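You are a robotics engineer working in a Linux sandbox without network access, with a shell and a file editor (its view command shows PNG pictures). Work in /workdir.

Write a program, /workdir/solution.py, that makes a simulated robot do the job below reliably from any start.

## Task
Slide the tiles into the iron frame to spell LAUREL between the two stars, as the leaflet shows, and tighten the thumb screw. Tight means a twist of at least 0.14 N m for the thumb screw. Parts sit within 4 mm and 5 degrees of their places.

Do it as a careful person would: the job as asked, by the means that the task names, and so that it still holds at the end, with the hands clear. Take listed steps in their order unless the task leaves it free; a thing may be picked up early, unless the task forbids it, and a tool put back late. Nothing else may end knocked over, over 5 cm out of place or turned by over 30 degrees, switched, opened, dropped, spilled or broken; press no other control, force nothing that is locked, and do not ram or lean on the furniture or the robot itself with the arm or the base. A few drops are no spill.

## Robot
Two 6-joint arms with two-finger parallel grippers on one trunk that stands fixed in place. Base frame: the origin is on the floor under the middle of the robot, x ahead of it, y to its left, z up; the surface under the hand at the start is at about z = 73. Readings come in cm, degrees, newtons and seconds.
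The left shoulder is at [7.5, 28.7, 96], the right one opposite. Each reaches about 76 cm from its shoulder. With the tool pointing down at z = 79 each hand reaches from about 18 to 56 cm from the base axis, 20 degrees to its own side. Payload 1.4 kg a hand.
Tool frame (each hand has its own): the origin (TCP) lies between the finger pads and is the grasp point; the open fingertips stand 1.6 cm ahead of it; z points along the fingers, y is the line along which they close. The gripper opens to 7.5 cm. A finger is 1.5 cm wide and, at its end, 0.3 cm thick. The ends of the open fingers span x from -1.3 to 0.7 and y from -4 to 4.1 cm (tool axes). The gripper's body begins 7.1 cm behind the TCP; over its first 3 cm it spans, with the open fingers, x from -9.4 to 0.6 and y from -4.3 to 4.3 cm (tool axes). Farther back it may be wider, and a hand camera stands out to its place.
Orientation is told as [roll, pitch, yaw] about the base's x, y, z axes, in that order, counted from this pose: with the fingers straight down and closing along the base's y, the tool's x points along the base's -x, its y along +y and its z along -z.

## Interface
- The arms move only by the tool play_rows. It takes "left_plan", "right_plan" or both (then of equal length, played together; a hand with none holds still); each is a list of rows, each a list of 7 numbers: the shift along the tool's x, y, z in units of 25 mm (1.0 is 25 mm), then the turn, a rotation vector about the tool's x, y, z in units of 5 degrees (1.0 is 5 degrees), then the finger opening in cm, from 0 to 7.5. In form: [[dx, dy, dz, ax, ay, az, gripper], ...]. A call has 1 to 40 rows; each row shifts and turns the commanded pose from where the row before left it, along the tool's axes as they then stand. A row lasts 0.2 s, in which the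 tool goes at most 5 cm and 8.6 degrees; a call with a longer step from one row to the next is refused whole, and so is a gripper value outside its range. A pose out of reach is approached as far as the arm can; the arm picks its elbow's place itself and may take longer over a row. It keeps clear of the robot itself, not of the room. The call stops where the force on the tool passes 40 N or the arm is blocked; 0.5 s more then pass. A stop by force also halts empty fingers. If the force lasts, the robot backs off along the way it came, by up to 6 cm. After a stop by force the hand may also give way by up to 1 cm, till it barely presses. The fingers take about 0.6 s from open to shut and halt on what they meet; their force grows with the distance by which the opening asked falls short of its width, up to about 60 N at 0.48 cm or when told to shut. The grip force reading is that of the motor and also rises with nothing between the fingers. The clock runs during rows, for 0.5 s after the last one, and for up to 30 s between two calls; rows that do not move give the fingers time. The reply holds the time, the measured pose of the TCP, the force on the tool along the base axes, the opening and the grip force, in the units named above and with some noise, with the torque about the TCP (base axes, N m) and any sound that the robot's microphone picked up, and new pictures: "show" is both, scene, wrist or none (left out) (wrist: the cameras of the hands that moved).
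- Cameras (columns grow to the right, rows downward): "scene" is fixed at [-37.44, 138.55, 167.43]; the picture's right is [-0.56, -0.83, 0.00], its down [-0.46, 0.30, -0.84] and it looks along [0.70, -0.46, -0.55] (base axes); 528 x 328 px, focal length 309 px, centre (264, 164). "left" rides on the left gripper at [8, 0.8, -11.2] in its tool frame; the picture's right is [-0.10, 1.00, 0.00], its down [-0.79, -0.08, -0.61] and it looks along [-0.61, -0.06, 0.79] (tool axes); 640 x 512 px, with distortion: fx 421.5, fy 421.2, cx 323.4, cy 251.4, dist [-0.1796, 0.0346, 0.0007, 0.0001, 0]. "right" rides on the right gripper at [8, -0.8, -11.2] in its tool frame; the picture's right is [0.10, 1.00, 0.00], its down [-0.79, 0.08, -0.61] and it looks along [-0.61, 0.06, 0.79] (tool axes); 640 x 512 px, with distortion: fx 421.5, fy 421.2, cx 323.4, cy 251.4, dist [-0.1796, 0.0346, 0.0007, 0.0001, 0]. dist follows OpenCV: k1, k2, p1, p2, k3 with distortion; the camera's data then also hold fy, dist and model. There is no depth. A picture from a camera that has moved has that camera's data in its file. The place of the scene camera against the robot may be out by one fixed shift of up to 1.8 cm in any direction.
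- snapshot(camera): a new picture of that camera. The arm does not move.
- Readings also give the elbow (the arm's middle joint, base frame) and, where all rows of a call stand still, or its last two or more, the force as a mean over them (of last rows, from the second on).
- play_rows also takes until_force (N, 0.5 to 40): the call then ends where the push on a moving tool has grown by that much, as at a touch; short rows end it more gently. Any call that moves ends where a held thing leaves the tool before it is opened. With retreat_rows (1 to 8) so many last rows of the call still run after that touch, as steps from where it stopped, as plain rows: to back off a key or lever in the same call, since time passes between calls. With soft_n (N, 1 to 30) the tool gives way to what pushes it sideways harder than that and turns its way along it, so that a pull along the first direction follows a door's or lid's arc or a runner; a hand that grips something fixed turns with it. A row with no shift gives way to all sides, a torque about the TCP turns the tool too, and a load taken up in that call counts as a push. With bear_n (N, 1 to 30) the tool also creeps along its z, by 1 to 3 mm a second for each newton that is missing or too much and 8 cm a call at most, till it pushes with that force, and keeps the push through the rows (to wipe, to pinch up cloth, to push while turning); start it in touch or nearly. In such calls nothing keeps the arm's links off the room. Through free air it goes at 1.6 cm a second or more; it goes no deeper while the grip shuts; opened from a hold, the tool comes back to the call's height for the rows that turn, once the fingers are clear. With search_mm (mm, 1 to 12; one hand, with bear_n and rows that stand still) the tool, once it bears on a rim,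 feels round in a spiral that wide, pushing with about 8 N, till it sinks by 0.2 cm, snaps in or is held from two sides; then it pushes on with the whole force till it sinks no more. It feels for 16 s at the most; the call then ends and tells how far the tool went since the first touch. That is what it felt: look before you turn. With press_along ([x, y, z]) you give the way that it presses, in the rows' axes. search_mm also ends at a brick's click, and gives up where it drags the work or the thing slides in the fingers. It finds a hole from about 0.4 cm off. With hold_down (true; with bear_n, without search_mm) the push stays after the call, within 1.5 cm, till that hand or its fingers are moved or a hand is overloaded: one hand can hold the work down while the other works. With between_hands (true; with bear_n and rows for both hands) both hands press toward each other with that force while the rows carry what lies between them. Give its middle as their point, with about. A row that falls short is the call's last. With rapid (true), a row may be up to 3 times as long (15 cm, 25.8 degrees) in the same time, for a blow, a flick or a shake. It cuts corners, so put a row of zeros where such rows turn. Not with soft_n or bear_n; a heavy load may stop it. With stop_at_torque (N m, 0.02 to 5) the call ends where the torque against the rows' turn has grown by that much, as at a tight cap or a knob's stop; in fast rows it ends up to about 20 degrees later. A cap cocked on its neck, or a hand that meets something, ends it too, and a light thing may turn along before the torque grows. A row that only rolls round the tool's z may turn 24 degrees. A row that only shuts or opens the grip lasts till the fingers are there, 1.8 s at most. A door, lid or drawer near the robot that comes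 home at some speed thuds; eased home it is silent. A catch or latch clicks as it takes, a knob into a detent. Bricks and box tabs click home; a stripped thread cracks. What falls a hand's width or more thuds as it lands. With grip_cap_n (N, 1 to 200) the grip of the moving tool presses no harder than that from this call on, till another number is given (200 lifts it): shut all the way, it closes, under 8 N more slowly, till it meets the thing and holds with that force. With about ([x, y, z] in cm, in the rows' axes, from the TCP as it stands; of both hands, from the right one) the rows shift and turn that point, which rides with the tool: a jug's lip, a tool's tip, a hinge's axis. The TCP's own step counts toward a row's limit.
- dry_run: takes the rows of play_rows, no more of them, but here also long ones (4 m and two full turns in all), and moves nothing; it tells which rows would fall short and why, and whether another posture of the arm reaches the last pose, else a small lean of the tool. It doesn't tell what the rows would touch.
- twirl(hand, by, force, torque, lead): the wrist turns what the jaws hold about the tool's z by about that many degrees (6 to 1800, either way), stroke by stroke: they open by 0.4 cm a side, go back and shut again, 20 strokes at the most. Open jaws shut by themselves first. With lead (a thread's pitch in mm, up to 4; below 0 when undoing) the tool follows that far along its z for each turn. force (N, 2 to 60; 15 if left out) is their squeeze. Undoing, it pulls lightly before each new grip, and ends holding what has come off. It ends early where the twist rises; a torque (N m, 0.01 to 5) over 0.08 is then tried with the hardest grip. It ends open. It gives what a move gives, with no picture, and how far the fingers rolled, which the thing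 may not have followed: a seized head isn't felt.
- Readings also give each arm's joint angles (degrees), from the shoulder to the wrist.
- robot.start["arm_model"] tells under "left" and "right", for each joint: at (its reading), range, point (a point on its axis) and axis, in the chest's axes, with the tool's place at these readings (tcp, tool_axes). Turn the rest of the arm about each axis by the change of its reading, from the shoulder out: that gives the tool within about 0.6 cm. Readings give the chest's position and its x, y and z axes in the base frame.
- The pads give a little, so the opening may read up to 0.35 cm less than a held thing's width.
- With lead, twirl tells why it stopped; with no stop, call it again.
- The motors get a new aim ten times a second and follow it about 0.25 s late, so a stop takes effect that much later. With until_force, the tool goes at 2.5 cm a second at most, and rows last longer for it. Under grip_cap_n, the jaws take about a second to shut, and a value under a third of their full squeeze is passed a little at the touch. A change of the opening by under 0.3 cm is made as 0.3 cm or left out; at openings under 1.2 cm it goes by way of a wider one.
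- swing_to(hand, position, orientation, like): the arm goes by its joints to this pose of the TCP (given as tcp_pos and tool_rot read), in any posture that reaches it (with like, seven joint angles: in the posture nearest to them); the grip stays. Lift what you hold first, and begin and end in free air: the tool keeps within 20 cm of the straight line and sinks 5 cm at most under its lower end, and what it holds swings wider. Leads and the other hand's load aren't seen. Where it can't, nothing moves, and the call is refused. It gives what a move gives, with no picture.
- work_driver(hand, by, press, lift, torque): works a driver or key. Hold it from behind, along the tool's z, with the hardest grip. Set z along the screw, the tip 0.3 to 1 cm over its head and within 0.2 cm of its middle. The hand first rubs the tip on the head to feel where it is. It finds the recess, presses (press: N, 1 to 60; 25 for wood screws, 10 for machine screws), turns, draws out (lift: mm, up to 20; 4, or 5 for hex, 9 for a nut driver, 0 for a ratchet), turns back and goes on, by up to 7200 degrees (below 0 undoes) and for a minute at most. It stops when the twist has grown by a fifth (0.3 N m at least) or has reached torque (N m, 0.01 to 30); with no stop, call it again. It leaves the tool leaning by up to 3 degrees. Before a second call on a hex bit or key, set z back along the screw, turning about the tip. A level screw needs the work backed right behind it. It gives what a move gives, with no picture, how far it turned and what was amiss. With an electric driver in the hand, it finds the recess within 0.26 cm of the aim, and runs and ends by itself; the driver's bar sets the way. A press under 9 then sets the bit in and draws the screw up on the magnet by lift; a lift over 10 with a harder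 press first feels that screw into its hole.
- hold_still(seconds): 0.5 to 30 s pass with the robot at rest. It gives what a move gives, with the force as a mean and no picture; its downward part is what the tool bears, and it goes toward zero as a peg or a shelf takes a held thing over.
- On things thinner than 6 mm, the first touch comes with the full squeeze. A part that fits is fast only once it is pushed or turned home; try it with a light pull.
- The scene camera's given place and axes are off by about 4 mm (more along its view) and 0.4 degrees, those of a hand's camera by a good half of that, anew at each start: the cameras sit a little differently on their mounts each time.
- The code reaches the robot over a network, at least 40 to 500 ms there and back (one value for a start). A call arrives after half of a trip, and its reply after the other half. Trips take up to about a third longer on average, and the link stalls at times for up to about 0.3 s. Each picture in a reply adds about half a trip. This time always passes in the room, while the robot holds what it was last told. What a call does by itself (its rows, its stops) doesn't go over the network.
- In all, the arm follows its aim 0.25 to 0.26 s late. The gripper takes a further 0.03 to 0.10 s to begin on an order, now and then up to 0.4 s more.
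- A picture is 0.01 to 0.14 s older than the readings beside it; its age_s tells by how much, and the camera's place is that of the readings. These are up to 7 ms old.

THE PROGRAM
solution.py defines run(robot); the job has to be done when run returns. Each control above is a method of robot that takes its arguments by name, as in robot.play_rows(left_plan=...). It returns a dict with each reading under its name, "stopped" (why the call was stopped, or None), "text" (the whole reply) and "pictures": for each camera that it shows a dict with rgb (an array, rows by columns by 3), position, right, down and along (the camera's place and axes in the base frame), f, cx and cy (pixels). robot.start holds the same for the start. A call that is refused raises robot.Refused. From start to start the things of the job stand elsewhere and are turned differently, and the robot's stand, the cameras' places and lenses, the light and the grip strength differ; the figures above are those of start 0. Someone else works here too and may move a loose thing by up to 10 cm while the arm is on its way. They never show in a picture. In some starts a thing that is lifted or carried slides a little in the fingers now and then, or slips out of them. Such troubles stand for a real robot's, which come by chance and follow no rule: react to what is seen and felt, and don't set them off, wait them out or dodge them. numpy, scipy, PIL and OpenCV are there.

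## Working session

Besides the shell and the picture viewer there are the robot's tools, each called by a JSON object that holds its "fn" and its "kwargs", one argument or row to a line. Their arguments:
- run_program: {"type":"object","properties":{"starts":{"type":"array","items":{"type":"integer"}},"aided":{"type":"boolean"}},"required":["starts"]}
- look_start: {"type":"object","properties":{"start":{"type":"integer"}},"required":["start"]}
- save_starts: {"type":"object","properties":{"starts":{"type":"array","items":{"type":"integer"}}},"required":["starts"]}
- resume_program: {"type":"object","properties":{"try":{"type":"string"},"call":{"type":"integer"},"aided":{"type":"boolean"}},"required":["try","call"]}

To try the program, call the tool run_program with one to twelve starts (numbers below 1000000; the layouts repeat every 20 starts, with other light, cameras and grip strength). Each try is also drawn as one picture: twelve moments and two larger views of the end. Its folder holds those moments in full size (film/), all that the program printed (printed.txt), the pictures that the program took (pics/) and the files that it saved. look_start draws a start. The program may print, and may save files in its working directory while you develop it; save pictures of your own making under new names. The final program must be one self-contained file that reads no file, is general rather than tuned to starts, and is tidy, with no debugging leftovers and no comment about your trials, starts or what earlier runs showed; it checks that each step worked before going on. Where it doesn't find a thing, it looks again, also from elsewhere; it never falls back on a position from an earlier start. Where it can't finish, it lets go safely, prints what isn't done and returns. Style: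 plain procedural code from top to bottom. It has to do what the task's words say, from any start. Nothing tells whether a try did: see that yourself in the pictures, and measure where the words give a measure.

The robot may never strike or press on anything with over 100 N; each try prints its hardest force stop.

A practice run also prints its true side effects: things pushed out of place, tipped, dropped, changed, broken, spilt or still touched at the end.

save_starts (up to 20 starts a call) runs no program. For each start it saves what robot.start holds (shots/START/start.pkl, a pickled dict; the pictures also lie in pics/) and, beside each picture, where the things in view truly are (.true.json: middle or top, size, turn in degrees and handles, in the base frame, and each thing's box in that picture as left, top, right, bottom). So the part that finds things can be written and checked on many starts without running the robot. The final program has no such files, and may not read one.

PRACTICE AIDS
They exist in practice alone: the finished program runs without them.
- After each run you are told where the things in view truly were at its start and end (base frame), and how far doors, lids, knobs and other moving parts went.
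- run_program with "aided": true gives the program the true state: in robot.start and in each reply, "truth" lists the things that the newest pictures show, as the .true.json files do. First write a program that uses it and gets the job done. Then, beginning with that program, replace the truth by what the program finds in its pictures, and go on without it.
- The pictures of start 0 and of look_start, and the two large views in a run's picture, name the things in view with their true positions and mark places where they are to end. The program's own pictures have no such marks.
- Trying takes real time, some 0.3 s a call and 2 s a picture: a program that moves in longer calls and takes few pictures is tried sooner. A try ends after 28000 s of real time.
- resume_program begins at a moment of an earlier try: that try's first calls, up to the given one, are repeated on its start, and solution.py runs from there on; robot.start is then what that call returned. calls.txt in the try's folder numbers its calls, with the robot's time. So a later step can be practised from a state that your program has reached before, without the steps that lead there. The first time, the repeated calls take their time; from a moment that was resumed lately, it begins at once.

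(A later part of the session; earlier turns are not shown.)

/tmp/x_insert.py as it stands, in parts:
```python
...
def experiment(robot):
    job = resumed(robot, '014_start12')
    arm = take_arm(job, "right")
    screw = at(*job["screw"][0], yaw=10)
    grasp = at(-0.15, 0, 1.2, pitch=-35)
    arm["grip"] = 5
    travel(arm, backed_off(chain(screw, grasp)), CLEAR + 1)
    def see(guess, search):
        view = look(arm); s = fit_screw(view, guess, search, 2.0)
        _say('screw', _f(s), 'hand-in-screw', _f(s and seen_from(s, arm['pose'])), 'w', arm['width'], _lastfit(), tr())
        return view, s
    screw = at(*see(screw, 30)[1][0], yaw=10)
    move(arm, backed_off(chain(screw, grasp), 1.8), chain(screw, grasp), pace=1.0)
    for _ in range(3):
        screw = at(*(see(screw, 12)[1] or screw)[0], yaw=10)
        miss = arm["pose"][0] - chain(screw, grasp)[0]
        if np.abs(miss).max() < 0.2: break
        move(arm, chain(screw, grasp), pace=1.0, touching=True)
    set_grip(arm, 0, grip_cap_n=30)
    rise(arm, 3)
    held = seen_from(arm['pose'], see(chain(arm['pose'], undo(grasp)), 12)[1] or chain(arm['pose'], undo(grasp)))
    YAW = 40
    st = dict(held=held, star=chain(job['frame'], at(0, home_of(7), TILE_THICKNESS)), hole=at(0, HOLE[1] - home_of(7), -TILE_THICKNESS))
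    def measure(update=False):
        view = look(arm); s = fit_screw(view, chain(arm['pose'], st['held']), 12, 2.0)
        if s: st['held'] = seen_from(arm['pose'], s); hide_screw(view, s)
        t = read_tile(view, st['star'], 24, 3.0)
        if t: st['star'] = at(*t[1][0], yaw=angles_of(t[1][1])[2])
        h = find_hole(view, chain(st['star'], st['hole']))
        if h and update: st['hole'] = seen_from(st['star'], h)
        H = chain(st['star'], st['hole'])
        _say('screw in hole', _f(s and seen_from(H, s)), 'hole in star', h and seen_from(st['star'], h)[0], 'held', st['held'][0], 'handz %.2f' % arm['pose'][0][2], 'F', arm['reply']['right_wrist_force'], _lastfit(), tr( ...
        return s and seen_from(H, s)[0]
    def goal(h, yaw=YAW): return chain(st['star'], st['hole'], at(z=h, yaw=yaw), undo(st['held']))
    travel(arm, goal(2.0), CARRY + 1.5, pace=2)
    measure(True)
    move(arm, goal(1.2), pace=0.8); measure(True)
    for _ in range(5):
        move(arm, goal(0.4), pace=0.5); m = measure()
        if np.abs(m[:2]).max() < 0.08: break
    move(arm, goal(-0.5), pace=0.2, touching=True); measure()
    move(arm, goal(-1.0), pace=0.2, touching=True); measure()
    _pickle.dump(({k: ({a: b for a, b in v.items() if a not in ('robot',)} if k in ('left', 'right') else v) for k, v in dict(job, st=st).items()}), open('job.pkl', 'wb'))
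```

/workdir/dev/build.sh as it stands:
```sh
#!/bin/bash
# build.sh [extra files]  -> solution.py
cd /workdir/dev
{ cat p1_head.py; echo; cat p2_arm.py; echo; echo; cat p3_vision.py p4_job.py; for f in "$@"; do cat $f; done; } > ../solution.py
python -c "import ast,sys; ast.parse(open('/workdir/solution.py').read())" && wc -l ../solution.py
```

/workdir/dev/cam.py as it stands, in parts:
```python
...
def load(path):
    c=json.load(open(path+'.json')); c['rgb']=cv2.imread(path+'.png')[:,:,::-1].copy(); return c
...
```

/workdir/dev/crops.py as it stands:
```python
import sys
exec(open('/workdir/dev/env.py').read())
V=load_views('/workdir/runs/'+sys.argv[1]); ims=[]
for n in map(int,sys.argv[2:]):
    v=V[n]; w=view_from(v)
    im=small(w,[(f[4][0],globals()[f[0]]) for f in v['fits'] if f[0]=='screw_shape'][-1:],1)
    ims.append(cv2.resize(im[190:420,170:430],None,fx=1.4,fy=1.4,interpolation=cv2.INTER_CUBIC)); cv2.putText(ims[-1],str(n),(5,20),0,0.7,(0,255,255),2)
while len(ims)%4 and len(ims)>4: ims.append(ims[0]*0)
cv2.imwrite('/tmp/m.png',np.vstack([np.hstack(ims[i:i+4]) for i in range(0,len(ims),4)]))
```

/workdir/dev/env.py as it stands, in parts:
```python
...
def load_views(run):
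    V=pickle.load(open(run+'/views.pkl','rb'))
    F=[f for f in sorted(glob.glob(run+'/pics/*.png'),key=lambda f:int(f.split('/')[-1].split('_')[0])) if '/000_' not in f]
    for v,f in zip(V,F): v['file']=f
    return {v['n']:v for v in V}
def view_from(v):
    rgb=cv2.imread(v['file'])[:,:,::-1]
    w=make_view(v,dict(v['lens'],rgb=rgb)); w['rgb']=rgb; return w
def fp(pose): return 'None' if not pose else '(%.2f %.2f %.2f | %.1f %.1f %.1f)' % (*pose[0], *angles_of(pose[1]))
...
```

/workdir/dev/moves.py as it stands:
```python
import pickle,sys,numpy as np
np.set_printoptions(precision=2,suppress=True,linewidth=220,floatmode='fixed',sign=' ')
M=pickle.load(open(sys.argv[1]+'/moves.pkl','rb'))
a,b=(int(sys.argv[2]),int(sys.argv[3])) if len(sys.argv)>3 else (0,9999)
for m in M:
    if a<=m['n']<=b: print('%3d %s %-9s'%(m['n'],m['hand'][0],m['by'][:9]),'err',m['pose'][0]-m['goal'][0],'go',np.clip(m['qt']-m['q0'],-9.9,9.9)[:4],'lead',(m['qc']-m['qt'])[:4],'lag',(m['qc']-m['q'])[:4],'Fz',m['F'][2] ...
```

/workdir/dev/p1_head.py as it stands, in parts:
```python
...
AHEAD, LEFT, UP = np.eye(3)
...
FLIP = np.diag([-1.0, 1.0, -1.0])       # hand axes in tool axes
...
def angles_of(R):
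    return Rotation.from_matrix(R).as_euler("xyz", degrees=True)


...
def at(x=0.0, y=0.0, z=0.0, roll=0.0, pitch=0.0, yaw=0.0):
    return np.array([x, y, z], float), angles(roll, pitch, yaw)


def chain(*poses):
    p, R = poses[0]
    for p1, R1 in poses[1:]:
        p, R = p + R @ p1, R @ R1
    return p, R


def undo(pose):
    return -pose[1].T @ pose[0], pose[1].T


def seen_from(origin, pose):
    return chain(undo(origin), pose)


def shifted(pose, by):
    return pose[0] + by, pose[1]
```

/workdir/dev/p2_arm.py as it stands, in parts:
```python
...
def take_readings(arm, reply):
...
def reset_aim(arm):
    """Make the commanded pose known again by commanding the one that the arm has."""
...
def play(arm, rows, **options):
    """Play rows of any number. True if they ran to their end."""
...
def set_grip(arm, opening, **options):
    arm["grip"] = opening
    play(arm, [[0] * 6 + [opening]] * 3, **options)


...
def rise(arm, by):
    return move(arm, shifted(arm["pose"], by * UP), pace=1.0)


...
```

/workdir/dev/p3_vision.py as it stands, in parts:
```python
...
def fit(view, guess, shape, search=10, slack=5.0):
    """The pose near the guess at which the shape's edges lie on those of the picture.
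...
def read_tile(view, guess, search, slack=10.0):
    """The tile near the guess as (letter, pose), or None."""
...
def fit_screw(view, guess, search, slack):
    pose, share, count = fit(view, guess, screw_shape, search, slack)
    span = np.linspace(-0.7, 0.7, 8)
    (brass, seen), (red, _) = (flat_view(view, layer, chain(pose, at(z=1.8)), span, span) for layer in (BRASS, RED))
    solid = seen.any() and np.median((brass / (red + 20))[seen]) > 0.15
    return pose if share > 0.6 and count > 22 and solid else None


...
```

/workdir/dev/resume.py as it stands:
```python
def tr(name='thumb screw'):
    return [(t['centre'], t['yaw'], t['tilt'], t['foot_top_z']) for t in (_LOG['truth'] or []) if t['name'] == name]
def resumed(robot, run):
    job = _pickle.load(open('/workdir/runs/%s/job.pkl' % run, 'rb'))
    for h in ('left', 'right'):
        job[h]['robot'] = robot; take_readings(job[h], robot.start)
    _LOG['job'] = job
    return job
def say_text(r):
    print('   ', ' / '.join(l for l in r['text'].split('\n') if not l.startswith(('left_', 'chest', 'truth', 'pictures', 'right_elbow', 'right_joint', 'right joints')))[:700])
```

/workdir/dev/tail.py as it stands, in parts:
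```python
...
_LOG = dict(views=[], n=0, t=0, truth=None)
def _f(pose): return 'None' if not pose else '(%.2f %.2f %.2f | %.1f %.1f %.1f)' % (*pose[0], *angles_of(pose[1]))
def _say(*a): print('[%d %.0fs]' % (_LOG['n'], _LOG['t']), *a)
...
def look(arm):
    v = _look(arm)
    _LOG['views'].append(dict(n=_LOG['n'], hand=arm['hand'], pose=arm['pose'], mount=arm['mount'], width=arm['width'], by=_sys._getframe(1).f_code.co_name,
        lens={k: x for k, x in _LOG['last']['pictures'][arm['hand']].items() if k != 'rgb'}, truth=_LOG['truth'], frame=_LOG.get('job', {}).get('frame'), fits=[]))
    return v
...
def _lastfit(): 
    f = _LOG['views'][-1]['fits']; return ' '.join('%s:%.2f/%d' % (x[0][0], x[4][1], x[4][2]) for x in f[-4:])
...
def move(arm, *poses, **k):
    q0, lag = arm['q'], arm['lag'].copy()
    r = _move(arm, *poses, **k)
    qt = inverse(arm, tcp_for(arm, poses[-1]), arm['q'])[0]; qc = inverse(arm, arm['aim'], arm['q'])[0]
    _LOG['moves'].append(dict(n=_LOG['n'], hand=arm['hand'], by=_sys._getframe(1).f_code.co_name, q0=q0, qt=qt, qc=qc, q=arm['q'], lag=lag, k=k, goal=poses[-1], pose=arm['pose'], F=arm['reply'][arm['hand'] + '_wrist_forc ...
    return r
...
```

```bash
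cd /workdir; tail -3 runs/016_start12/calls.txt; cat > /tmp/x.py <<'E'
def experiment(robot):
    job = resumed(robot, '016_start12'); st = job['st']
    arm = job['right']
    def measure(tag):
        view = look(arm); view['hidden'][:] = 0
        s = fit_screw(view, chain(arm['pose'], st['held']), 12, 2.0)
        H = chain(st['star'], st['hole'])
        _say(tag, 'screw in hole', _f(s and seen_from(H, s)), 'hand in hole', _f(seen_from(H, arm['pose'])), 'F', arm['reply']['right_wrist_force'], arm['reply']['right_torque'], 'w', arm['width'], _lastfit(), tr())
    H = chain(st['star'], st['hole'])
    def goal(h, yaw): return chain(H, at(z=h, yaw=yaw), undo(st['held']))
    move(arm, goal(-0.4, 40), pace=0.3, touching=True); measure('eased')
    move(arm, *[goal(-0.4, y) for y in (20, 0, -20, -40, -60)], pace=0.5, touching=True); measure('turned')
    move(arm, goal(0.3, -60), pace=0.3, touching=True); measure('pulled')
    move(arm, goal(-0.2, -60), pace=0.3, touching=True)
    set_grip(arm, 4.2); measure('open')
    top = lambda yaw, z=0: chain(H, at(z=-0.2 + z, yaw=yaw), at(-0.55, 0, 1.5))
    rise(arm, 2)
    move(arm, top(-20, 2), top(-20), pace=1.0)
    st['held'] = seen_from(arm['pose'], chain(H, at(z=-0.2))); measure('top')
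    for k in range(2):
        r = robot.twirl(hand='right', by=360, force=15, torque=0.2, lead=1.0); say_text(r); take_readings(arm, r); reset_aim(arm); measure('twirled')
    _pickle.dump(({k: ({a: b for a, b in v.items() if a not in ('robot',)} if k in ('left', 'right') else v) for k, v in dict(job, st=st).items()}), open('job.pkl', 'wb'))
E
dev/build.sh tail.py resume.py /tmp/x.py
```

```text
307 509.8 s snapshot
308 512.1 s play_rows
309 512.2 s snapshot
1095 ../solution.py
```

{"fn": "resume_program", "kwargs": {
  "try": "016_start12",
  "call": 308,
  "aided": true
}}

```text
start 12: the program ran to its end; ended at 541 s after 18 calls; force stops 0; side effects: none; picture: runs/018_start12/film.png
truly, at the start (base frame, cm): star tile middle [56.1, 22.5, 75.6], turned -88.0 degrees; letter l tile middle [45.4, -20.5, 75.6], turned -93.0 degrees; letter a tile middle [56.1, -27.5, 75.6], turned -89.0 degrees; letter u tile middle [45.4, 29.5, 75.6], turned 88.0 degrees; letter r tile middle [56.1, -20.5, 75.6], turned -92.0 degrees; letter e tile middle [45.4, -27.5, 75.6], turned -87.0 degrees; letter l tile middle [56.1, 29.5, 75.6], turned 91.0 degrees; star tile middle [45.4, 22.5, 75.6], turned -91.0 degrees; thumb screw middle [64.4, -24.0, 76.1], turned -90.0 degrees
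truly, at the end (base frame, cm): star tile middle [47.0, -10.5, 75.5], turned -90.0 degrees; letter l tile middle [47.0, 10.5, 75.5], turned -90.0 degrees; letter a tile middle [46.9, 7.0, 75.5], turned -90.0 degrees; letter u tile middle [47.0, 3.5, 75.5], turned -90.0 degrees; letter r tile middle [47.0, 0.0, 75.5], turned -90.0 degrees; letter e tile middle [47.0, -3.5, 75.5], turned -90.0 degrees; letter l tile middle [47.0, -7.0, 75.5], turned -90.0 degrees; star tile middle [46.9, 14.0, 75.5], turned -90.0 degrees; thumb screw middle [47.5, -13.6, 76.1], turned -175.0 degrees; iron frame middle [46.9, 1.0, 75.3], turned -90.0 degrees; tile work board middle [55.4, 1.0, 74.2], turned -90.0 degrees; house sign leaflet middle [82.9, -37.5, 86.3], turned -90.0 degrees
[2 514s] eased screw in hole (0.68 0.40 0.30 | -1.5 -2.6 40.4) hand in hole (0.60 0.34 1.52 | -2.1 -39.8 41.7) F [2.4, 0.8, 0.5] [0.0, -0.03, -0.02] w 2.67 s:0.85/63 [([47.6, -12.7, 76.5], -60.0, 5, [75.2, 77.9])]
[4 521s] turned screw in hole (0.27 0.03 0.57 | 0.4 -1.0 -59.9) hand in hole (0.25 -0.00 1.73 | -1.0 -39.1 -59.3) F [-1.5, -1.5, 2.8] [-0.04, -0.03, 0.01] w 2.67 s:0.82/61 [([47.1, -12.9, 76.4], -160.0, 3, [75.1, 77.7])]
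[6 523s] pulled screw in hole (0.23 0.06 0.69 | 0.2 -0.4 -60.0) hand in hole (0.21 0.04 1.87 | -0.9 -38.9 -59.5) F [2.2, 0.0, 1.0] [-0.03, -0.02, 0.02] w 2.67 s:0.78/58 [([47.1, -12.9, 76.4], -160.0, 3, [75.1, 77.7])]
[9 526s] open screw in hole None hand in hole (0.27 0.32 1.64 | -0.5 -38.2 -59.8) F [-0.2, -1.1, 1.0] [0.0, 0.02, 0.01] w 4.16 s:0.45/33 [([47.1, -14.4, 76.5], 178.0, 90, [74.6, 78.4])]
[12 532s] top screw in hole None hand in hole (-0.42 0.29 2.86 | 0.4 -0.1 -20.3) F [1.5, 0.0, 7.2] [-0.29, 0.03, -0.02] w 4.19 s:0.12/9 [([47.1, -14.4, 76.5], 178.0, 90, [74.6, 78.4])]
[13 537s] REPLY twirl the jaws are shut, and hold nothing fingers rolled: 0.0 / strokes: 0
    t: 536.7 / right_tcp_pos: [47.17, -12.17, 79.0] / right_tool_rot: [2.6, 0.2, -21.8] / right_wrist_force: [-1.4, -0.8, 0.3] / right_mean force: [-1.52, -0.34, 0.79] / right_torque: [0.03, -0.03, 0.02] / right_width: 0.0 / right_grip_force: 0.1 / fingers rolled: 0.0 / strokes: 0 / stopped: the jaws are shut, and hold nothing
[15 538s] twirled screw in hole None hand in hole (-0.29 0.53 2.43 | 1.0 -0.2 -19.9) F [-1.7, -1.1, -0.3] [0.03, 0.02, -0.01] w 0.0 s:0.12/9 [([47.5, -13.6, 76.1], -175.0, 54, [74.1, 78.1])]
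[16 540s] REPLY twirl the jaws are shut, and hold nothing fingers rolled: 0.0 / strokes: 0
    t: 539.9 / right_tcp_pos: [47.17, -12.13, 79.01] / right_tool_rot: [2.7, 0.2, -21.8] / right_wrist_force: [-0.5, -0.4, -0.3] / right_mean force: [-0.53, -0.22, 0.01] / right_torque: [-0.01, 0.0, 0.02] / right_width: 0.0 / right_grip_force: 0.1 / fingers rolled: 0.0 / strokes: 0 / stopped: the jaws are shut, and hold nothing
[18 541s] twirled screw in hole None hand in hole (-0.28 0.53 2.45 | 1.0 -0.2 -19.9) F [0.7, -1.0, -0.2] [0.03, 0.01, 0.02] w 0.0 s:0.14/10 [([47.5, -13.6, 76.1], -175.0, 54, [74.1, 78.1])]
[18 541s] END
```

```bash
cd /workdir; python dev/moves.py runs/018_start12 0 9 | cut -c1-200; python - <<'E'
exec(open('/workdir/dev/env.py').read())
for run,rng in (('016_start12',(23,25,27)),('018_start12',(1,3,5))):
    for n,name,k,r in pickle.load(open(f'/workdir/runs/{run}/calls.pkl','rb')):
        if n in rng: print(n,r['right_tcp_pos'],r['right_tool_rot'],r['right_joint angles'],r['right_wrist_force'],'rows',len(k['right_plan']), np.array(k['right_plan'])[0,:6], np.array(k['right_plan'])[:,:6].sum(0))
job=pickle.load(open('/workdir/runs/016_start12/job.pkl','rb')); print(fp(job['right']['aim']),job['right']['lag'])
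E
sed -n '300,314p' runs/018_start12/calls.txt; python dev/crops.py 018_start12 2 4 6 9
```

```text
  1 r experimen err [ 0.70  0.45  0.65] go [ 0.19 -0.09  0.73  0.90] lead [-0.03 -0.36 -0.38  0.53] lag [-0.15 -0.06 -0.01  1.62] Fz 0.5
  3 r experimen err [ 0.36 -0.13  0.87] go [ 9.90  9.90 -9.90  9.90] lead [-0.23  0.96 -1.19  0.53] lag [-0.22  1.66 -0.61 -0.38] Fz 2.8
  5 r experimen err [ 0.31 -0.08  0.31] go [ 0.00 -0.07  0.27  0.19] lead [-0.13 -0.36 -0.39  0.53] lag [-0.12 -0.21 -0.13  0.49] Fz 1.0
  7 r experimen err [ 0.34 -0.08  0.70] go [ 0.00  0.70  0.49 -0.82] lead [-0.13  0.96 -0.38 -0.28] lag [-0.10  1.48  0.16 -0.93] Fz 3.4
23 [46.52, -12.98, 78.56] [0.7, -38.2, 37.8] [19.8, 31.2, 0.0, 119.0, -6.9, 78.4, -14.3] [-0.1, 0.2, -1.5] rows 2 [-0.09 -0.01  0.04  0.03 -0.11 -0.05] [-0.3  -0.04  0.03  0.05 -0.24 -0.04]
25 [46.39, -12.97, 78.02] [0.6, -38.0, 37.7] [20.0, 32.0, 0.0, 119.4, -7.9, 78.6, -14.1] [-4.4, -2.8, 8.8] rows 9 [ 0.48  0.06  0.25 -0.03  0.32  0.  ] [ 0.86  0.11  0.55  0.1   0.37 -0.06]
27 [46.4, -13.02, 77.97] [0.3, -39.5, 37.7] [19.8, 31.7, 0.0, 121.1, -10.8, 78.5, -14.0] [-3.4, -4.0, 10.5] rows 8 [-0.26 -0.01 -0.26 -0.09 -0.06  0.07] [ 0.17 -0.03  0.07 -0.07 -0.21  0.01]
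1 [47.01, -12.69, 78.39] [-0.6, -41.1, 38.8] [19.9, 31.6, 0.0, 120.9, -12.2, 78.4, -14.4] [2.4, 0.8, 0.5] rows 6 [-0.55 -0.07 -0.26  0.02 -0.26  0.03] [-0.4  -0.01 -0.4   0.08 -0.08 -0.05]
3 [46.9, -12.15, 78.01] [0.3, -37.7, -62.0] [32.2, 50.7, 0.0, 80.0, 52.1, 127.6, 95.1] [-1.5, -1.5, 2.8] rows 32 [-0.33 -0.03  0.12  0.15 -0.36  0.13] [ 0.27  0.42  0.39 12.43  0.64 15.77]
5 [46.86, -12.11, 78.15] [0.4, -37.5, -62.2] [32.2, 50.5, 0.0, 80.2, 52.2, 127.4, 95.2] [2.2, 0.0, 1.0] rows 4 [-0.32  0.13 -0.34 -0.18 -0.15  0.06] [-0.3  -0.04 -0.46 -0.09  0.01  0.01]
(46.46 -13.19 76.70 | -180.0 39.2 -141.6) [[-0.23 -0.36 -1.19 -0.28 -0.31 -0.45]
 [-0.03  0.96 -0.38  0.53  0.13 -0.09]]
300 504.5 s play_rows
301 504.6 s snapshot
302 505.8 s play_rows
303 505.9 s snapshot
304 507.0 s play_rows
305 507.1 s snapshot
306 509.7 s play_rows
307 509.8 s snapshot
308 512.1 s play_rows
309 513.9 s play_rows
310 514.0 s snapshot
311 521.2 s play_rows
312 521.3 s snapshot
313 522.8 s play_rows
314 522.9 s snapshot
```

View /tmp/m.png

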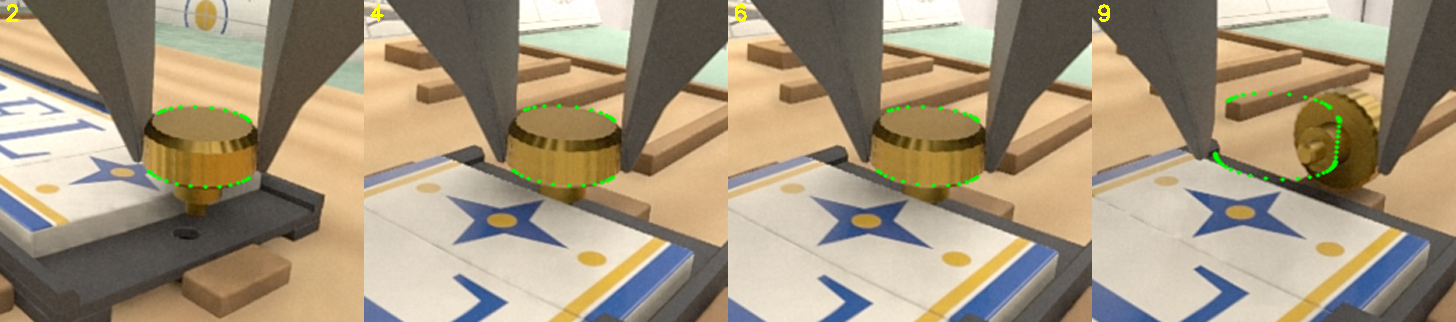

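```bash
cd /workdir; cat > /tmp/t7.py <<'E'
exec(open('/workdir/dev/env.py').read())
for run,ns in (('016_start12',(12,14,16,18,20,22,24,26,28)),('013_start0',(24,26,28,30,32)),('015_start0',(9,)),('018_start12',(2,4,6))):
    V=load_views('/workdir/runs/'+run)
    for n in ns:
        v=V[n]; w=view_from(v); g=[f for f in v['fits'] if f[0]=='screw_shape'][0][1]
        out=[]
        for mask,search in ((1,12),(0,12),(0,4)):
            ww=w if mask else dict(w,hidden=w['hidden']*0)
            pose,share,count=fit(ww,g,screw_shape,search,2.0)
            h=seen_from(v['pose'],pose); head=h[0]+1.75*h[1][:,2]
            out.append('%s %5.1f %4.1f %.2f/%d'%(head,np.degrees(np.arctan2(h[1][0,2],h[1][2,2])),np.degrees(h[1][1,2]),share,count))
        print(run[:3],n,' | '.join(out))
E
python /tmp/t7.py
```

```text
016 12 [0.49 0.02 0.2 ]  35.7 -0.5 0.87/26 | [0.39 0.02 0.36]  36.8 -0.5 0.92/68 | [0.39 0.02 0.36]  36.8 -0.5 0.92/68
016 14 [0.48 0.02 0.22]  35.9 -0.7 0.90/27 | [0.37 0.02 0.39]  36.9 -0.7 0.78/58 | [0.37 0.02 0.39]  36.9 -0.7 0.78/58
016 16 [-0.48  0.19  1.59]  37.9  1.5 0.60/27 | [0.37 0.02 0.41]  37.4 -1.4 0.70/52 | [0.37 0.02 0.41]  37.4 -1.4 0.70/52
016 18 [0.4  0.03 0.36]  36.9 -1.3 0.79/23 | [0.37 0.02 0.39]  37.3 -0.7 0.73/54 | [0.37 0.02 0.39]  37.3 -0.7 0.73/54
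016 20 [0.42 0.01 0.32]  36.9 -0.5 0.93/26 | [0.37 0.02 0.4 ]  36.9 -0.7 0.85/63 | [0.37 0.02 0.4 ]  36.9 -0.7 0.85/63
016 22 [0.43 0.01 0.29]  36.8 -0.5 0.89/25 | [0.38 0.02 0.39]  37.3 -0.8 0.76/56 | [0.38 0.02 0.39]  37.3 -0.8 0.76/56
016 24 [0.33 0.02 0.48]  37.2 -1.3 0.93/25 | [0.39 0.01 0.39]  37.2 -1.3 0.66/49 | [0.39 0.01 0.39]  37.2 -1.3 0.66/49
016 26 [0.42 0.03 0.29]  38.1 -1.2 0.79/23 | [0.37 0.02 0.37]  38.9 -1.3 0.59/44 | [0.37 0.02 0.37]  38.9 -1.3 0.59/44
016 28 [0.53 0.01 0.13]  38.7 -0.5 0.72/21 | [0.38 0.02 0.38]  40.3 -1.1 0.58/43 | [0.38 0.02 0.38]  40.3 -1.1 0.58/43
013 24 [0.31 0.03 0.08]  35.6 -0.1 0.88/37 | [0.26 0.02 0.17]  36.2 -0.1 0.82/61 | [0.25 0.02 0.18]  36.4 -0.2 0.81/60
013 26 [0.13 0.02 0.12]  36.0  0.1 0.96/44 | [0.13 0.02 0.12]  36.0  0.2 0.88/65 | [0.13 0.02 0.12]  36.0  0.2 0.88/65
013 28 [0.16 0.02 0.06]  35.0  0.3 0.89/42 | [0.13 0.02 0.12]  35.5  0.3 0.84/62 | [0.13 0.02 0.12]  35.5  0.3 0.84/62
013 30 [0.17 0.02 0.05]  34.9 -0.0 0.88/42 | [0.15 0.02 0.09]  35.1  0.1 0.82/61 | [0.15 0.02 0.09]  35.1  0.1 0.82/61
013 32 [0.16 0.02 0.07]  35.5  0.2 0.91/43 | [0.12 0.02 0.14]  36.1  0.1 0.82/61 | [0.12 0.02 0.14]  36.1  0.1 0.82/61
015 9 [1.19 0.02 0.25]  35.1  0.0 0.87/26 | [1.16 0.02 0.29]  35.2  0.2 0.64/47 | [1.17 0.02 0.28]  35.0  0.1 0.65/48
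018 2 [0.36 0.01 0.38]  37.1 -0.2 0.96/27 | [0.36 0.02 0.39]  37.2 -0.2 0.85/63 | [0.36 0.02 0.39]  37.2 -0.2 0.85/63
018 4 [0.25 0.03 0.61]  38.3 -2.0 0.85/22 | [0.33 0.02 0.49]  38.1 -1.2 0.82/61 | [0.33 0.02 0.49]  38.1 -1.2 0.82/61
018 6 [0.24 0.04 0.65]  38.5 -2.3 0.85/22 | [0.34 0.02 0.45]  38.5 -0.9 0.78/58 | [0.34 0.02 0.45]  38.5 -0.9 0.78/58
```

```bash
cd /workdir; python - <<'E'
s=open('dev/p3_vision.py').read()
s=s.replace('''    pose, share, count = fit(view, guess, screw_shape, search, slack)
    span''','''    view = dict(view, hidden=np.zeros_like(view["hidden"]))
    pose, share, count = fit(view, guess, screw_shape, search, slack)
    span''').replace("share > 0.6 and count > 22 and solid","share > 0.5 and solid")
open('dev/p3_vision.py','w').write(s)
s=open('/tmp/x_insert.py').read()
a=s.index("    for _ in range(5):\n        move(arm, goal(0.4)")
s=s[:a].replace("grasp = at(-0.15, 0, 1.2,","grasp = at(-0.2, 0, 1.15,").replace("grip_cap_n=30","grip_cap_n=50").replace("t = read_tile(view, st['star'], 24, 3.0)\n        if t: st['star'] = at(*t[1][0], yaw=angles_of(t[1][1])[2])","t = fit(view, st['star'], tile_shape, 16, 1.0)\n        if t[1] > 0.7 and t[2] > 45: st['star'] = at(*t[0][0], yaw=angles_of(t[0][1])[2])")
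s=s.replace("'hole in star', h and seen_from(st['star'], h)[0], 'held', st['held'][0], ","'hole', update and h and seen_from(st['star'], h)[0], ")
s+='''    def bear(rows=5, **k):
        down = [float(v) for v in FLIP @ arm['pose'][1].T @ -UP]
        t = _LOG['t']; play(arm, [[0] * 6 + [0]] * rows, press_along=down, **k)
        print('   took %.1f' % (_LOG['t'] - t), [l for l in arm['reply']['text'].split('\\n') if 'touch' in l or 'force' in l and 'right' in l or 'sound' in l or 'stopped' in l]); reset_aim(arm)
    for off in ((0, 0), (0.15, 0), (0, -0.15), (-0.15, 0), (0.1, -0.3)):
        print('OFFSET', off)
        o = st['star'][1] @ np.r_[off, 0]
        move(arm, shifted(goal(0.8), o), pace=0.5)
        move(arm, shifted(goal(0.1), o), pace=0.3, touching=True); measure()
        bear(bear_n=2); m = measure()
        if m is None or m[2] > -0.1:
            bear(bear_n=3, search_mm=4); measure()
        rise(arm, 0.8)
'''
open('/tmp/x.py','w').write(s)
E
dev/build.sh tail.py resume.py /tmp/x.py
```

```text
1128 ../solution.py
```

{"fn": "resume_program", "kwargs": {
  "try": "014_start12",
  "call": 281,
  "aided": true
}}

```text
start 12: the program ran to its end; ended at 485 s after 2 calls; force stops 0; side effects: none; picture: runs/019_start12/film.png
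truly, at the start (base frame, cm): star tile middle [56.1, 22.5, 75.6], turned -88.0 degrees; letter l tile middle [45.4, -20.5, 75.6], turned -93.0 degrees; letter a tile middle [56.1, -27.5, 75.6], turned -89.0 degrees; letter u tile middle [45.4, 29.5, 75.6], turned 88.0 degrees; letter r tile middle [56.1, -20.5, 75.6], turned -92.0 degrees; letter e tile middle [45.4, -27.5, 75.6], turned -87.0 degrees; letter l tile middle [56.1, 29.5, 75.6], turned 91.0 degrees; star tile middle [45.4, 22.5, 75.6], turned -91.0 degrees; thumb screw middle [64.4, -24.0, 76.1], turned -90.0 degrees
truly, at the end (base frame, cm): star tile middle [47.0, -10.6, 75.5], turned -90.0 degrees; letter l tile middle [47.0, 10.4, 75.5], turned -90.0 degrees; letter a tile middle [46.9, 6.9, 75.5], turned -90.0 degrees; letter u tile middle [47.0, 3.4, 75.5], turned -90.0 degrees; letter r tile middle [47.0, -0.1, 75.5], turned -90.0 degrees; letter e tile middle [47.0, -3.6, 75.5], turned -90.0 degrees; letter l tile middle [47.0, -7.1, 75.5], turned -90.0 degrees; star tile middle [46.9, 13.9, 75.5], turned -90.0 degrees; thumb screw middle [64.4, -24.0, 76.1], turned -90.0 degrees; house sign leaflet middle [82.9, -37.5, 86.3], turned -90.0 degrees; tile work board middle [55.4, 1.0, 74.2], turned -90.0 degrees; iron frame middle [46.9, 1.0, 75.3], turned -90.0 degrees
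[2 485s] screw None hand-in-screw None w 5.0 s:0.46/34 [([64.4, -24.0, 76.1], -90.0, 0, [74.9, 77.3])]
EXCEPTION Traceback (most recent call last):
  File "solution.py", line 1056, in run
    (globals().get('experiment') or _run)(_Proxy(robot))
    ~~~~~~~~~~~~~~~~~~~~~~~~~~~~~~~~~~~~~^^^^^^^^^^^^^^^
  File "solution.py", line 1090, in experiment
    screw = at(*see(screw, 30)[1][0], yaw=10)
                ~~~~~~~~~~~~~~~~~^^^
TypeError: 'NoneType' object is not subscriptable

[2 485s] END
```

```bash
cd /workdir; cut -c1-250 runs/019_start12/printed.txt | sed 's/screw in hole //'
```

```text
[2 485s] screw None hand-in-screw None w 5.0 s:0.46/34 [([64.4, -24.0, 76.1], -90.0, 0, [74.9, 77.3])]
EXCEPTION Traceback (most recent call last):
  File "solution.py", line 1056, in run
    (globals().get('experiment') or _run)(_Proxy(robot))
    ~~~~~~~~~~~~~~~~~~~~~~~~~~~~~~~~~~~~~^^^^^^^^^^^^^^^
  File "solution.py", line 1090, in experiment
    screw = at(*see(screw, 30)[1][0], yaw=10)
                ~~~~~~~~~~~~~~~~~^^^
TypeError: 'NoneType' object is not subscriptable

[2 485s] END
```

```bash
cd /workdir/dev && ls -la && cat build.sh && cat p1_head.py && cat p2_arm.py
```

```text
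total 144
drwxr-xr-x 2 agent agent  4096 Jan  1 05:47 .
drwxr-xr-x 7 agent agent  4096 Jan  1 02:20 ..
-rw-r--r-- 1 agent agent   787 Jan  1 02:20 base.py
-rwxr-xr-x 1 agent agent   298 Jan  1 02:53 build.sh
-rw-r--r-- 1 agent agent   619 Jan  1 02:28 cam.py
-rw-r--r-- 1 agent agent   552 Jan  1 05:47 crops.py
-rw-r--r-- 1 agent agent  1955 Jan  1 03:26 env.py
-rw-r--r-- 1 agent agent  1290 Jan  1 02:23 kin.py
-rw-r--r-- 1 agent agent   636 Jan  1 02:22 mont.py
-rw-r--r-- 1 agent agent  3641 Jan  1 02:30 motion0.py
-rw-r--r-- 1 agent agent   476 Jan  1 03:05 moves.py
-rw-r--r-- 1 agent agent  4121 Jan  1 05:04 p1_head.py
-rw-r--r-- 1 agent agent  6871 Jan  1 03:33 p2_arm.py
-rw-r--r-- 1 agent agent 18130 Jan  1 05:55 p3_vision.py
-rw-r--r-- 1 agent agent 15358 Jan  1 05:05 p4_job.py
-rw-r--r-- 1 agent agent   455 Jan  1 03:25 pics.py
-rw-r--r-- 1 agent agent  1873 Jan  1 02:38 refine.py
-rw-r--r-- 1 agent agent  3319 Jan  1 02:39 refine2.py
-rw-r--r-- 1 agent agent   569 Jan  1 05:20 resume.py
-rw-r--r-- 1 agent agent  4727 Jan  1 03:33 tail.py
-rw-r--r-- 1 agent agent  1932 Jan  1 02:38 test_v.py
-rw-r--r-- 1 agent agent  1319 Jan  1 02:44 test_v2.py
-rw-r--r-- 1 agent agent  9395 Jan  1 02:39 vision0.py
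-rw-r--r-- 1 agent agent  1074 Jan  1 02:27 zoom.py
#!/bin/bash
# build.sh [extra files]  -> solution.py
cd /workdir/dev
{ cat p1_head.py; echo; cat p2_arm.py; echo; echo; cat p3_vision.py p4_job.py; for f in "$@"; do cat $f; done; } > ../solution.py
python -c "import ast,sys; ast.parse(open('/workdir/solution.py').read())" && wc -l ../solution.py
"""Slide the tiles of the house sign into the iron frame and tighten the thumb screw.

Lengths are in cm. A pose is (place, axes) in the base frame. The readings are some degrees off,
so each close move is steered by the hand camera, which sees fingers and work in one picture.

Own axes of the things:
  hand   origin between the lowest corners of the fingertips, z up the fingers, x away from the camera
  tile   origin in the middle of its face, z out of the face, x toward the top of the letter
  frame  origin on its floor in the middle of the open end, z up, y along the channel
  screw  origin at the end of its thread, z toward the head
"""
import cv2
import numpy as np
from scipy.spatial.transform import Rotation

SIGN = "*LAUREL*"
TABLE = 73.0
TILE_LENGTH, TILE_WIDTH, TILE_THICKNESS = 7.5, 3.5, 0.7
CHANNEL_LENGTH = 29.85
BAY_LENGTH = 5.4                        # the part of the channel that has no lips
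HOLE = np.array([0.0, 1.11, 0.0])
SCREW_HEAD = ((1.15, 2.4), (1.335, 2.2), (1.335, 1.28))  # rims as (radius, height)

GLYPH_NAMES = "*LAURE"
GLYPHS = """
............ .+++++...... .....++..... .++++...+++. .++++++..... .+++++++++..
............ .+###++..... ....+##+.... ++###+..+#+. .+######+... ++########+.
.....++..... ..###....... ....+##+.... .+##+....++. .+##+.+##+.. ..###....++.
.....++..... ..###....... ....+###.... .+##+....++. .+##+..##+.. ..###....++.
....+##+.... ..###....... ...+++##+... .+##+....++. .+##+..+#+.. ..###.......
....+##+.... ..###....... ...+++##+... .+##+....++. .+##+..+#+.. ..###...+...
..++#++#++.. ..###....... ...++.##+... .+##+....++. .+##+.+##+.. ..###+++#...
+####..####+ ..###....... ..++..+##... .+##+....++. .+###+##+... ..#######...
..++#++#++.. ..###....... ..+#+++##+.. .+##+....++. .+##+###.... ..###+.+#...
....+##+.... ..###....... ..+#+++##+.. .+##+....++. .+##++##+... ..###...+...
....+##+.... ..###.....++ ..++...+##.. .+##+....++. .+##+.+##... ..###.....+.
.....++..... ..###.....++ .++....+##+. ..##+...+#.. .+##+.+##+.. ..###.....++
.....++..... .+###....+#+ .++....+##+. ..+##+++#+.. .+##+..+##.. ..###+...+#+
............ ++#########. +##+...+###+ ...+####+... +###++.+##+. ++#########+
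............ .++++++++++. .++....++++. .....++..... .++++...+++. .++++++++++.
"""

AHEAD, LEFT, UP = np.eye(3)
JOINTS = [0, 1, 3, 4, 5, 6]             # the third of the seven readings is no joint
FLIP = np.diag([-1.0, 1.0, -1.0])       # hand axes in tool axes
FINGERTIP = np.array([0.55, 0.0, 1.6])  # hand origin in the tool frame
PIVOT = np.array([8.0, 0.0, -11.2])     # the point of the tool frame that the readings place best
STAND_FRONT, STAND_TOP = 19.4, 89.0     # a hand camera has to stay ahead of this x or above this z
WIDE = 7.5
CLEAR = TABLE + 7                       # empty fingers pass over everything at this height
CARRY = TABLE + 4.9                     # fingertip height at which a held tile passes over everything
TILE_SQUEEZE = 30
NOSE_DOWN = 6                           # degrees by which a tile's far end leads into the channel
PUSH_OPENING = TILE_WIDTH + 0.9
RED, BLUE, INK, BRASS = range(4)        # layers of a view


# ---------------------------------------------------------------- poses

def unit(v):
    return v / np.linalg.norm(v, axis=-1, keepdims=True)


def turn(vector):
    return cv2.Rodrigues(np.asarray(vector, float))[0]


def turn_of(R):
    return Rotation.from_matrix(R).as_rotvec()


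def angles(roll=0.0, pitch=0.0, yaw=0.0):
    return Rotation.from_euler("xyz", [roll, pitch, yaw], degrees=True).as_matrix()


def angles_of(R):
    return Rotation.from_matrix(R).as_euler("xyz", degrees=True)


def tilt_of(R):
    return np.degrees(np.arccos(np.clip(R[2, 2], -1, 1)))


def at(x=0.0, y=0.0, z=0.0, roll=0.0, pitch=0.0, yaw=0.0):
    return np.array([x, y, z], float), angles(roll, pitch, yaw)


def chain(*poses):
    p, R = poses[0]
    for p1, R1 in poses[1:]:
        p, R = p + R @ p1, R @ R1
    return p, R


def undo(pose):
    return -pose[1].T @ pose[0], pose[1].T


def seen_from(origin, pose):
    return chain(undo(origin), pose)


def shifted(pose, by):
    return pose[0] + by, pose[1]


# ---------------------------------------------------------------- arms

def new_arm(robot, hand):
    start, model = robot.start, robot.start["arm_model"][hand]
    limits = np.array(model["range"])[JOINTS]
    arm = dict(robot=robot, hand=hand, side=1 if hand == "left" else -1, model=model,
               low=limits[:, 0] + 0.5, high=limits[:, 1] - 0.5,
               chest=np.array(start["chest position"]),
               tool=Rotation.from_matrix(np.array(model["tool_axes"]).T).as_matrix(),
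               lag=np.outer([-1, 1], [0.2, 0.9, 0.4, 0.3, 0.25, 0.25]),  # degrees, going down and up
               bend=np.eye(3), levelled=False, grip=WIDE)
    take_readings(arm, start)
    picture = start["pictures"][hand]
    axes = Rotation.from_matrix(np.array([picture[k] for k in ("right", "down", "along")]).T)
    arm["mount"] = seen_from(arm["pose"], (np.array(picture["position"]), axes.as_matrix()))
    reset_aim(arm)
    return arm


def forward(arm, q):
    """The TCP's pose and its Jacobian at the joint angles q."""
    model, R, origin = arm["model"], np.eye(3), arm["chest"]
    axes, points = [], []
    for angle, j in zip(q, JOINTS):
        axis, point = unit(np.array(model["axis"][j])), np.array(model["point"][j])
        axes.append(R @ axis)
        points.append(R @ point + origin)
        step = turn(axis * np.radians(angle - model["at"][j]))
        origin, R = R @ (point - step @ point) + origin, R @ step
    p, axes = R @ model["tcp"] + origin, np.array(axes)
    return (p, R @ arm["tool"]), np.vstack([np.cross(axes, p - np.array(points)).T, 20 * axes.T])


def inverse(arm, tcp, q):
    """The joint angles nearest to q that give this TCP pose, and by how much they miss it."""
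    for _ in range(40):
        (p, R), J = forward(arm, q)
        miss = np.r_[tcp[0] - p, 20 * turn_of(tcp[1] @ R.T)]
        if np.linalg.norm(miss) < 0.003:
            break
        step = np.degrees(np.linalg.solve(J.T @ J + 0.2 * np.eye(6), J.T @ miss))
        q = np.clip(q + step * min(1, 20 / np.abs(step).max()), arm["low"], arm["high"])
    return q, np.linalg.norm(miss)


def tcp_for(arm, pose):
    """The reading at which the hand truly has this pose."""
    true_axes = pose[1] @ FLIP
    axes = arm["bend"].T @ true_axes
    return pose[0] + true_axes @ (PIVOT - FINGERTIP) - axes @ PIVOT, axes


def in_reach(arm, *poses, elbow=30):
    """Whether the hand can take all these poses: clear of the stand, the elbow this much bent, no joint at its end."""
    for pose in poses:
        camera = chain(pose, arm["mount"])[0]
        if pose[0][0] < STAND_FRONT + 4 or (camera[0] < STAND_FRONT and camera[2] < STAND_TOP):
            return False
        q, miss = inverse(arm, tcp_for(arm, pose), np.array([0.0, 45, 70, 45, 90, 0]))
        if miss > 0.05 or q[2] < elbow or min((q - arm["low"]).min(), (arm["high"] - q).min()) < 4:
            return False
    return True


def take_readings(arm, reply):
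    hand = arm["hand"]
    p, R = arm["tcp"] = np.array(reply[hand + "_tcp_pos"]), angles(*reply[hand + "_tool_rot"]) @ FLIP
    true_axes = arm["bend"] @ R
    arm["pose"] = p + R @ PIVOT + true_axes @ (FINGERTIP - PIVOT), true_axes @ FLIP
    arm["q"] = inverse(arm, (p, R), np.array(reply[hand + "_joint angles"])[JOINTS])[0]
    arm["width"], arm["reply"] = reply[hand + "_width"], reply


def reset_aim(arm):
    """Make the commanded pose known again by commanding the one that the arm has."""
    hand, reply = arm["hand"], arm["reply"]
    arm["aim"] = arm["tcp"]
    try:
        take_readings(arm, arm["robot"].swing_to(hand=hand, position=reply[hand + "_tcp_pos"],
                                                 orientation=reply[hand + "_tool_rot"],
                                                 like=reply[hand + "_joint angles"]))
    except arm["robot"].Refused:
        pass


def play(arm, rows, **options):
    """Play rows of any number. True if they ran to their end."""
    for first in range(0, len(rows), 40):
        plan = [[float(v) for v in row] for row in rows[first:first + 40]]
        take_readings(arm, arm["robot"].play_rows(**{arm["hand"] + "_plan": plan}, **options))
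        if arm["reply"]["stopped"] or "out of reach" in arm["reply"]["text"]:
            stopped = arm["reply"]["stopped"]
            reset_aim(arm)
            return not stopped and first + 40 >= len(rows)
    return True


def move(arm, *poses, pace=2.5, touching=False, **options):
    """Take the hand through the poses on straight lines, at up to pace cm a row.

    Friction keeps each joint behind its command, so the command leads it by that lag,
    which is learnt from the moves in free air. True if the move was not stopped.
    """
    q = reached = start = arm["q"]
    way, rows = np.zeros(6), []
    corners = [np.r_[p, angles_of(R)] for p, R in (arm["pose"], *poses)]
    for a, b in zip(corners, corners[1:]):
        count = 1 + int(np.ceil(1.5 * max(np.linalg.norm((b - a)[:3]) / pace, np.linalg.norm((b - a)[3:]) / 6)))
        for share in (1 - np.cos(np.pi * np.arange(1, count + 1) / count)) / 2:
            q = inverse(arm, tcp_for(arm, at(*(a + share * (b - a)))), q)[0]
            moves = np.abs(q - reached) > 0.04
            way, reached = np.where(moves, np.sign(q - reached), way), np.where(moves, q, reached)
            led = np.clip(q + arm["lag"].mean(0) + way * np.diff(arm["lag"], axis=0)[0] / 2, arm["low"], arm["high"])
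            rows += rows_to(arm, forward(arm, led)[0])
    aim = arm["aim"]
    done = play(arm, rows, **options)
    if arm["aim"] is aim and not touching:
        for j in np.flatnonzero(way * (arm["q"] - start) > 0.3):
            k = int(way[j] > 0)
            arm["lag"][k, j] += 0.25 * np.clip(led[j] - arm["q"][j] - arm["lag"][k, j], -0.6, 0.6)
    return done


def rows_to(arm, tcp):
    """The rows, mostly one, that take the commanded pose to tcp."""
    shift, R = seen_from(arm["aim"], tcp)
    swing = turn_of(R)
    count = 1 + int(max(np.linalg.norm(shift) / 4.8, np.degrees(np.linalg.norm(swing)) / 8.4))
    arm["aim"] = tcp
    return [[*(turn(swing * k / count).T @ shift / count / 2.5), *(np.degrees(swing) / count / 5), arm["grip"]]
            for k in range(count)]


def set_grip(arm, opening, **options):
    arm["grip"] = opening
    play(arm, [[0] * 6 + [opening]] * 3, **options)


def travel(arm, goal, height, pace=3.0):
    """Go up until the fingertips are at least this high, then across, then down to the goal."""
    way = [shifted(pose, UP * (height - pose[0][2])) for pose in (arm["pose"], goal) if pose[0][2] < height - 0.2]
    return move(arm, *way, goal, pace=pace)


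def rise(arm, by):
    return move(arm, shifted(arm["pose"], by * UP), pace=1.0)


def park(arm):
    home = at(24, 28 * arm["side"], TABLE + 17)
    if np.linalg.norm(arm["pose"][0] - home[0]) > 3:
        travel(arm, home, CLEAR, pace=4)
```

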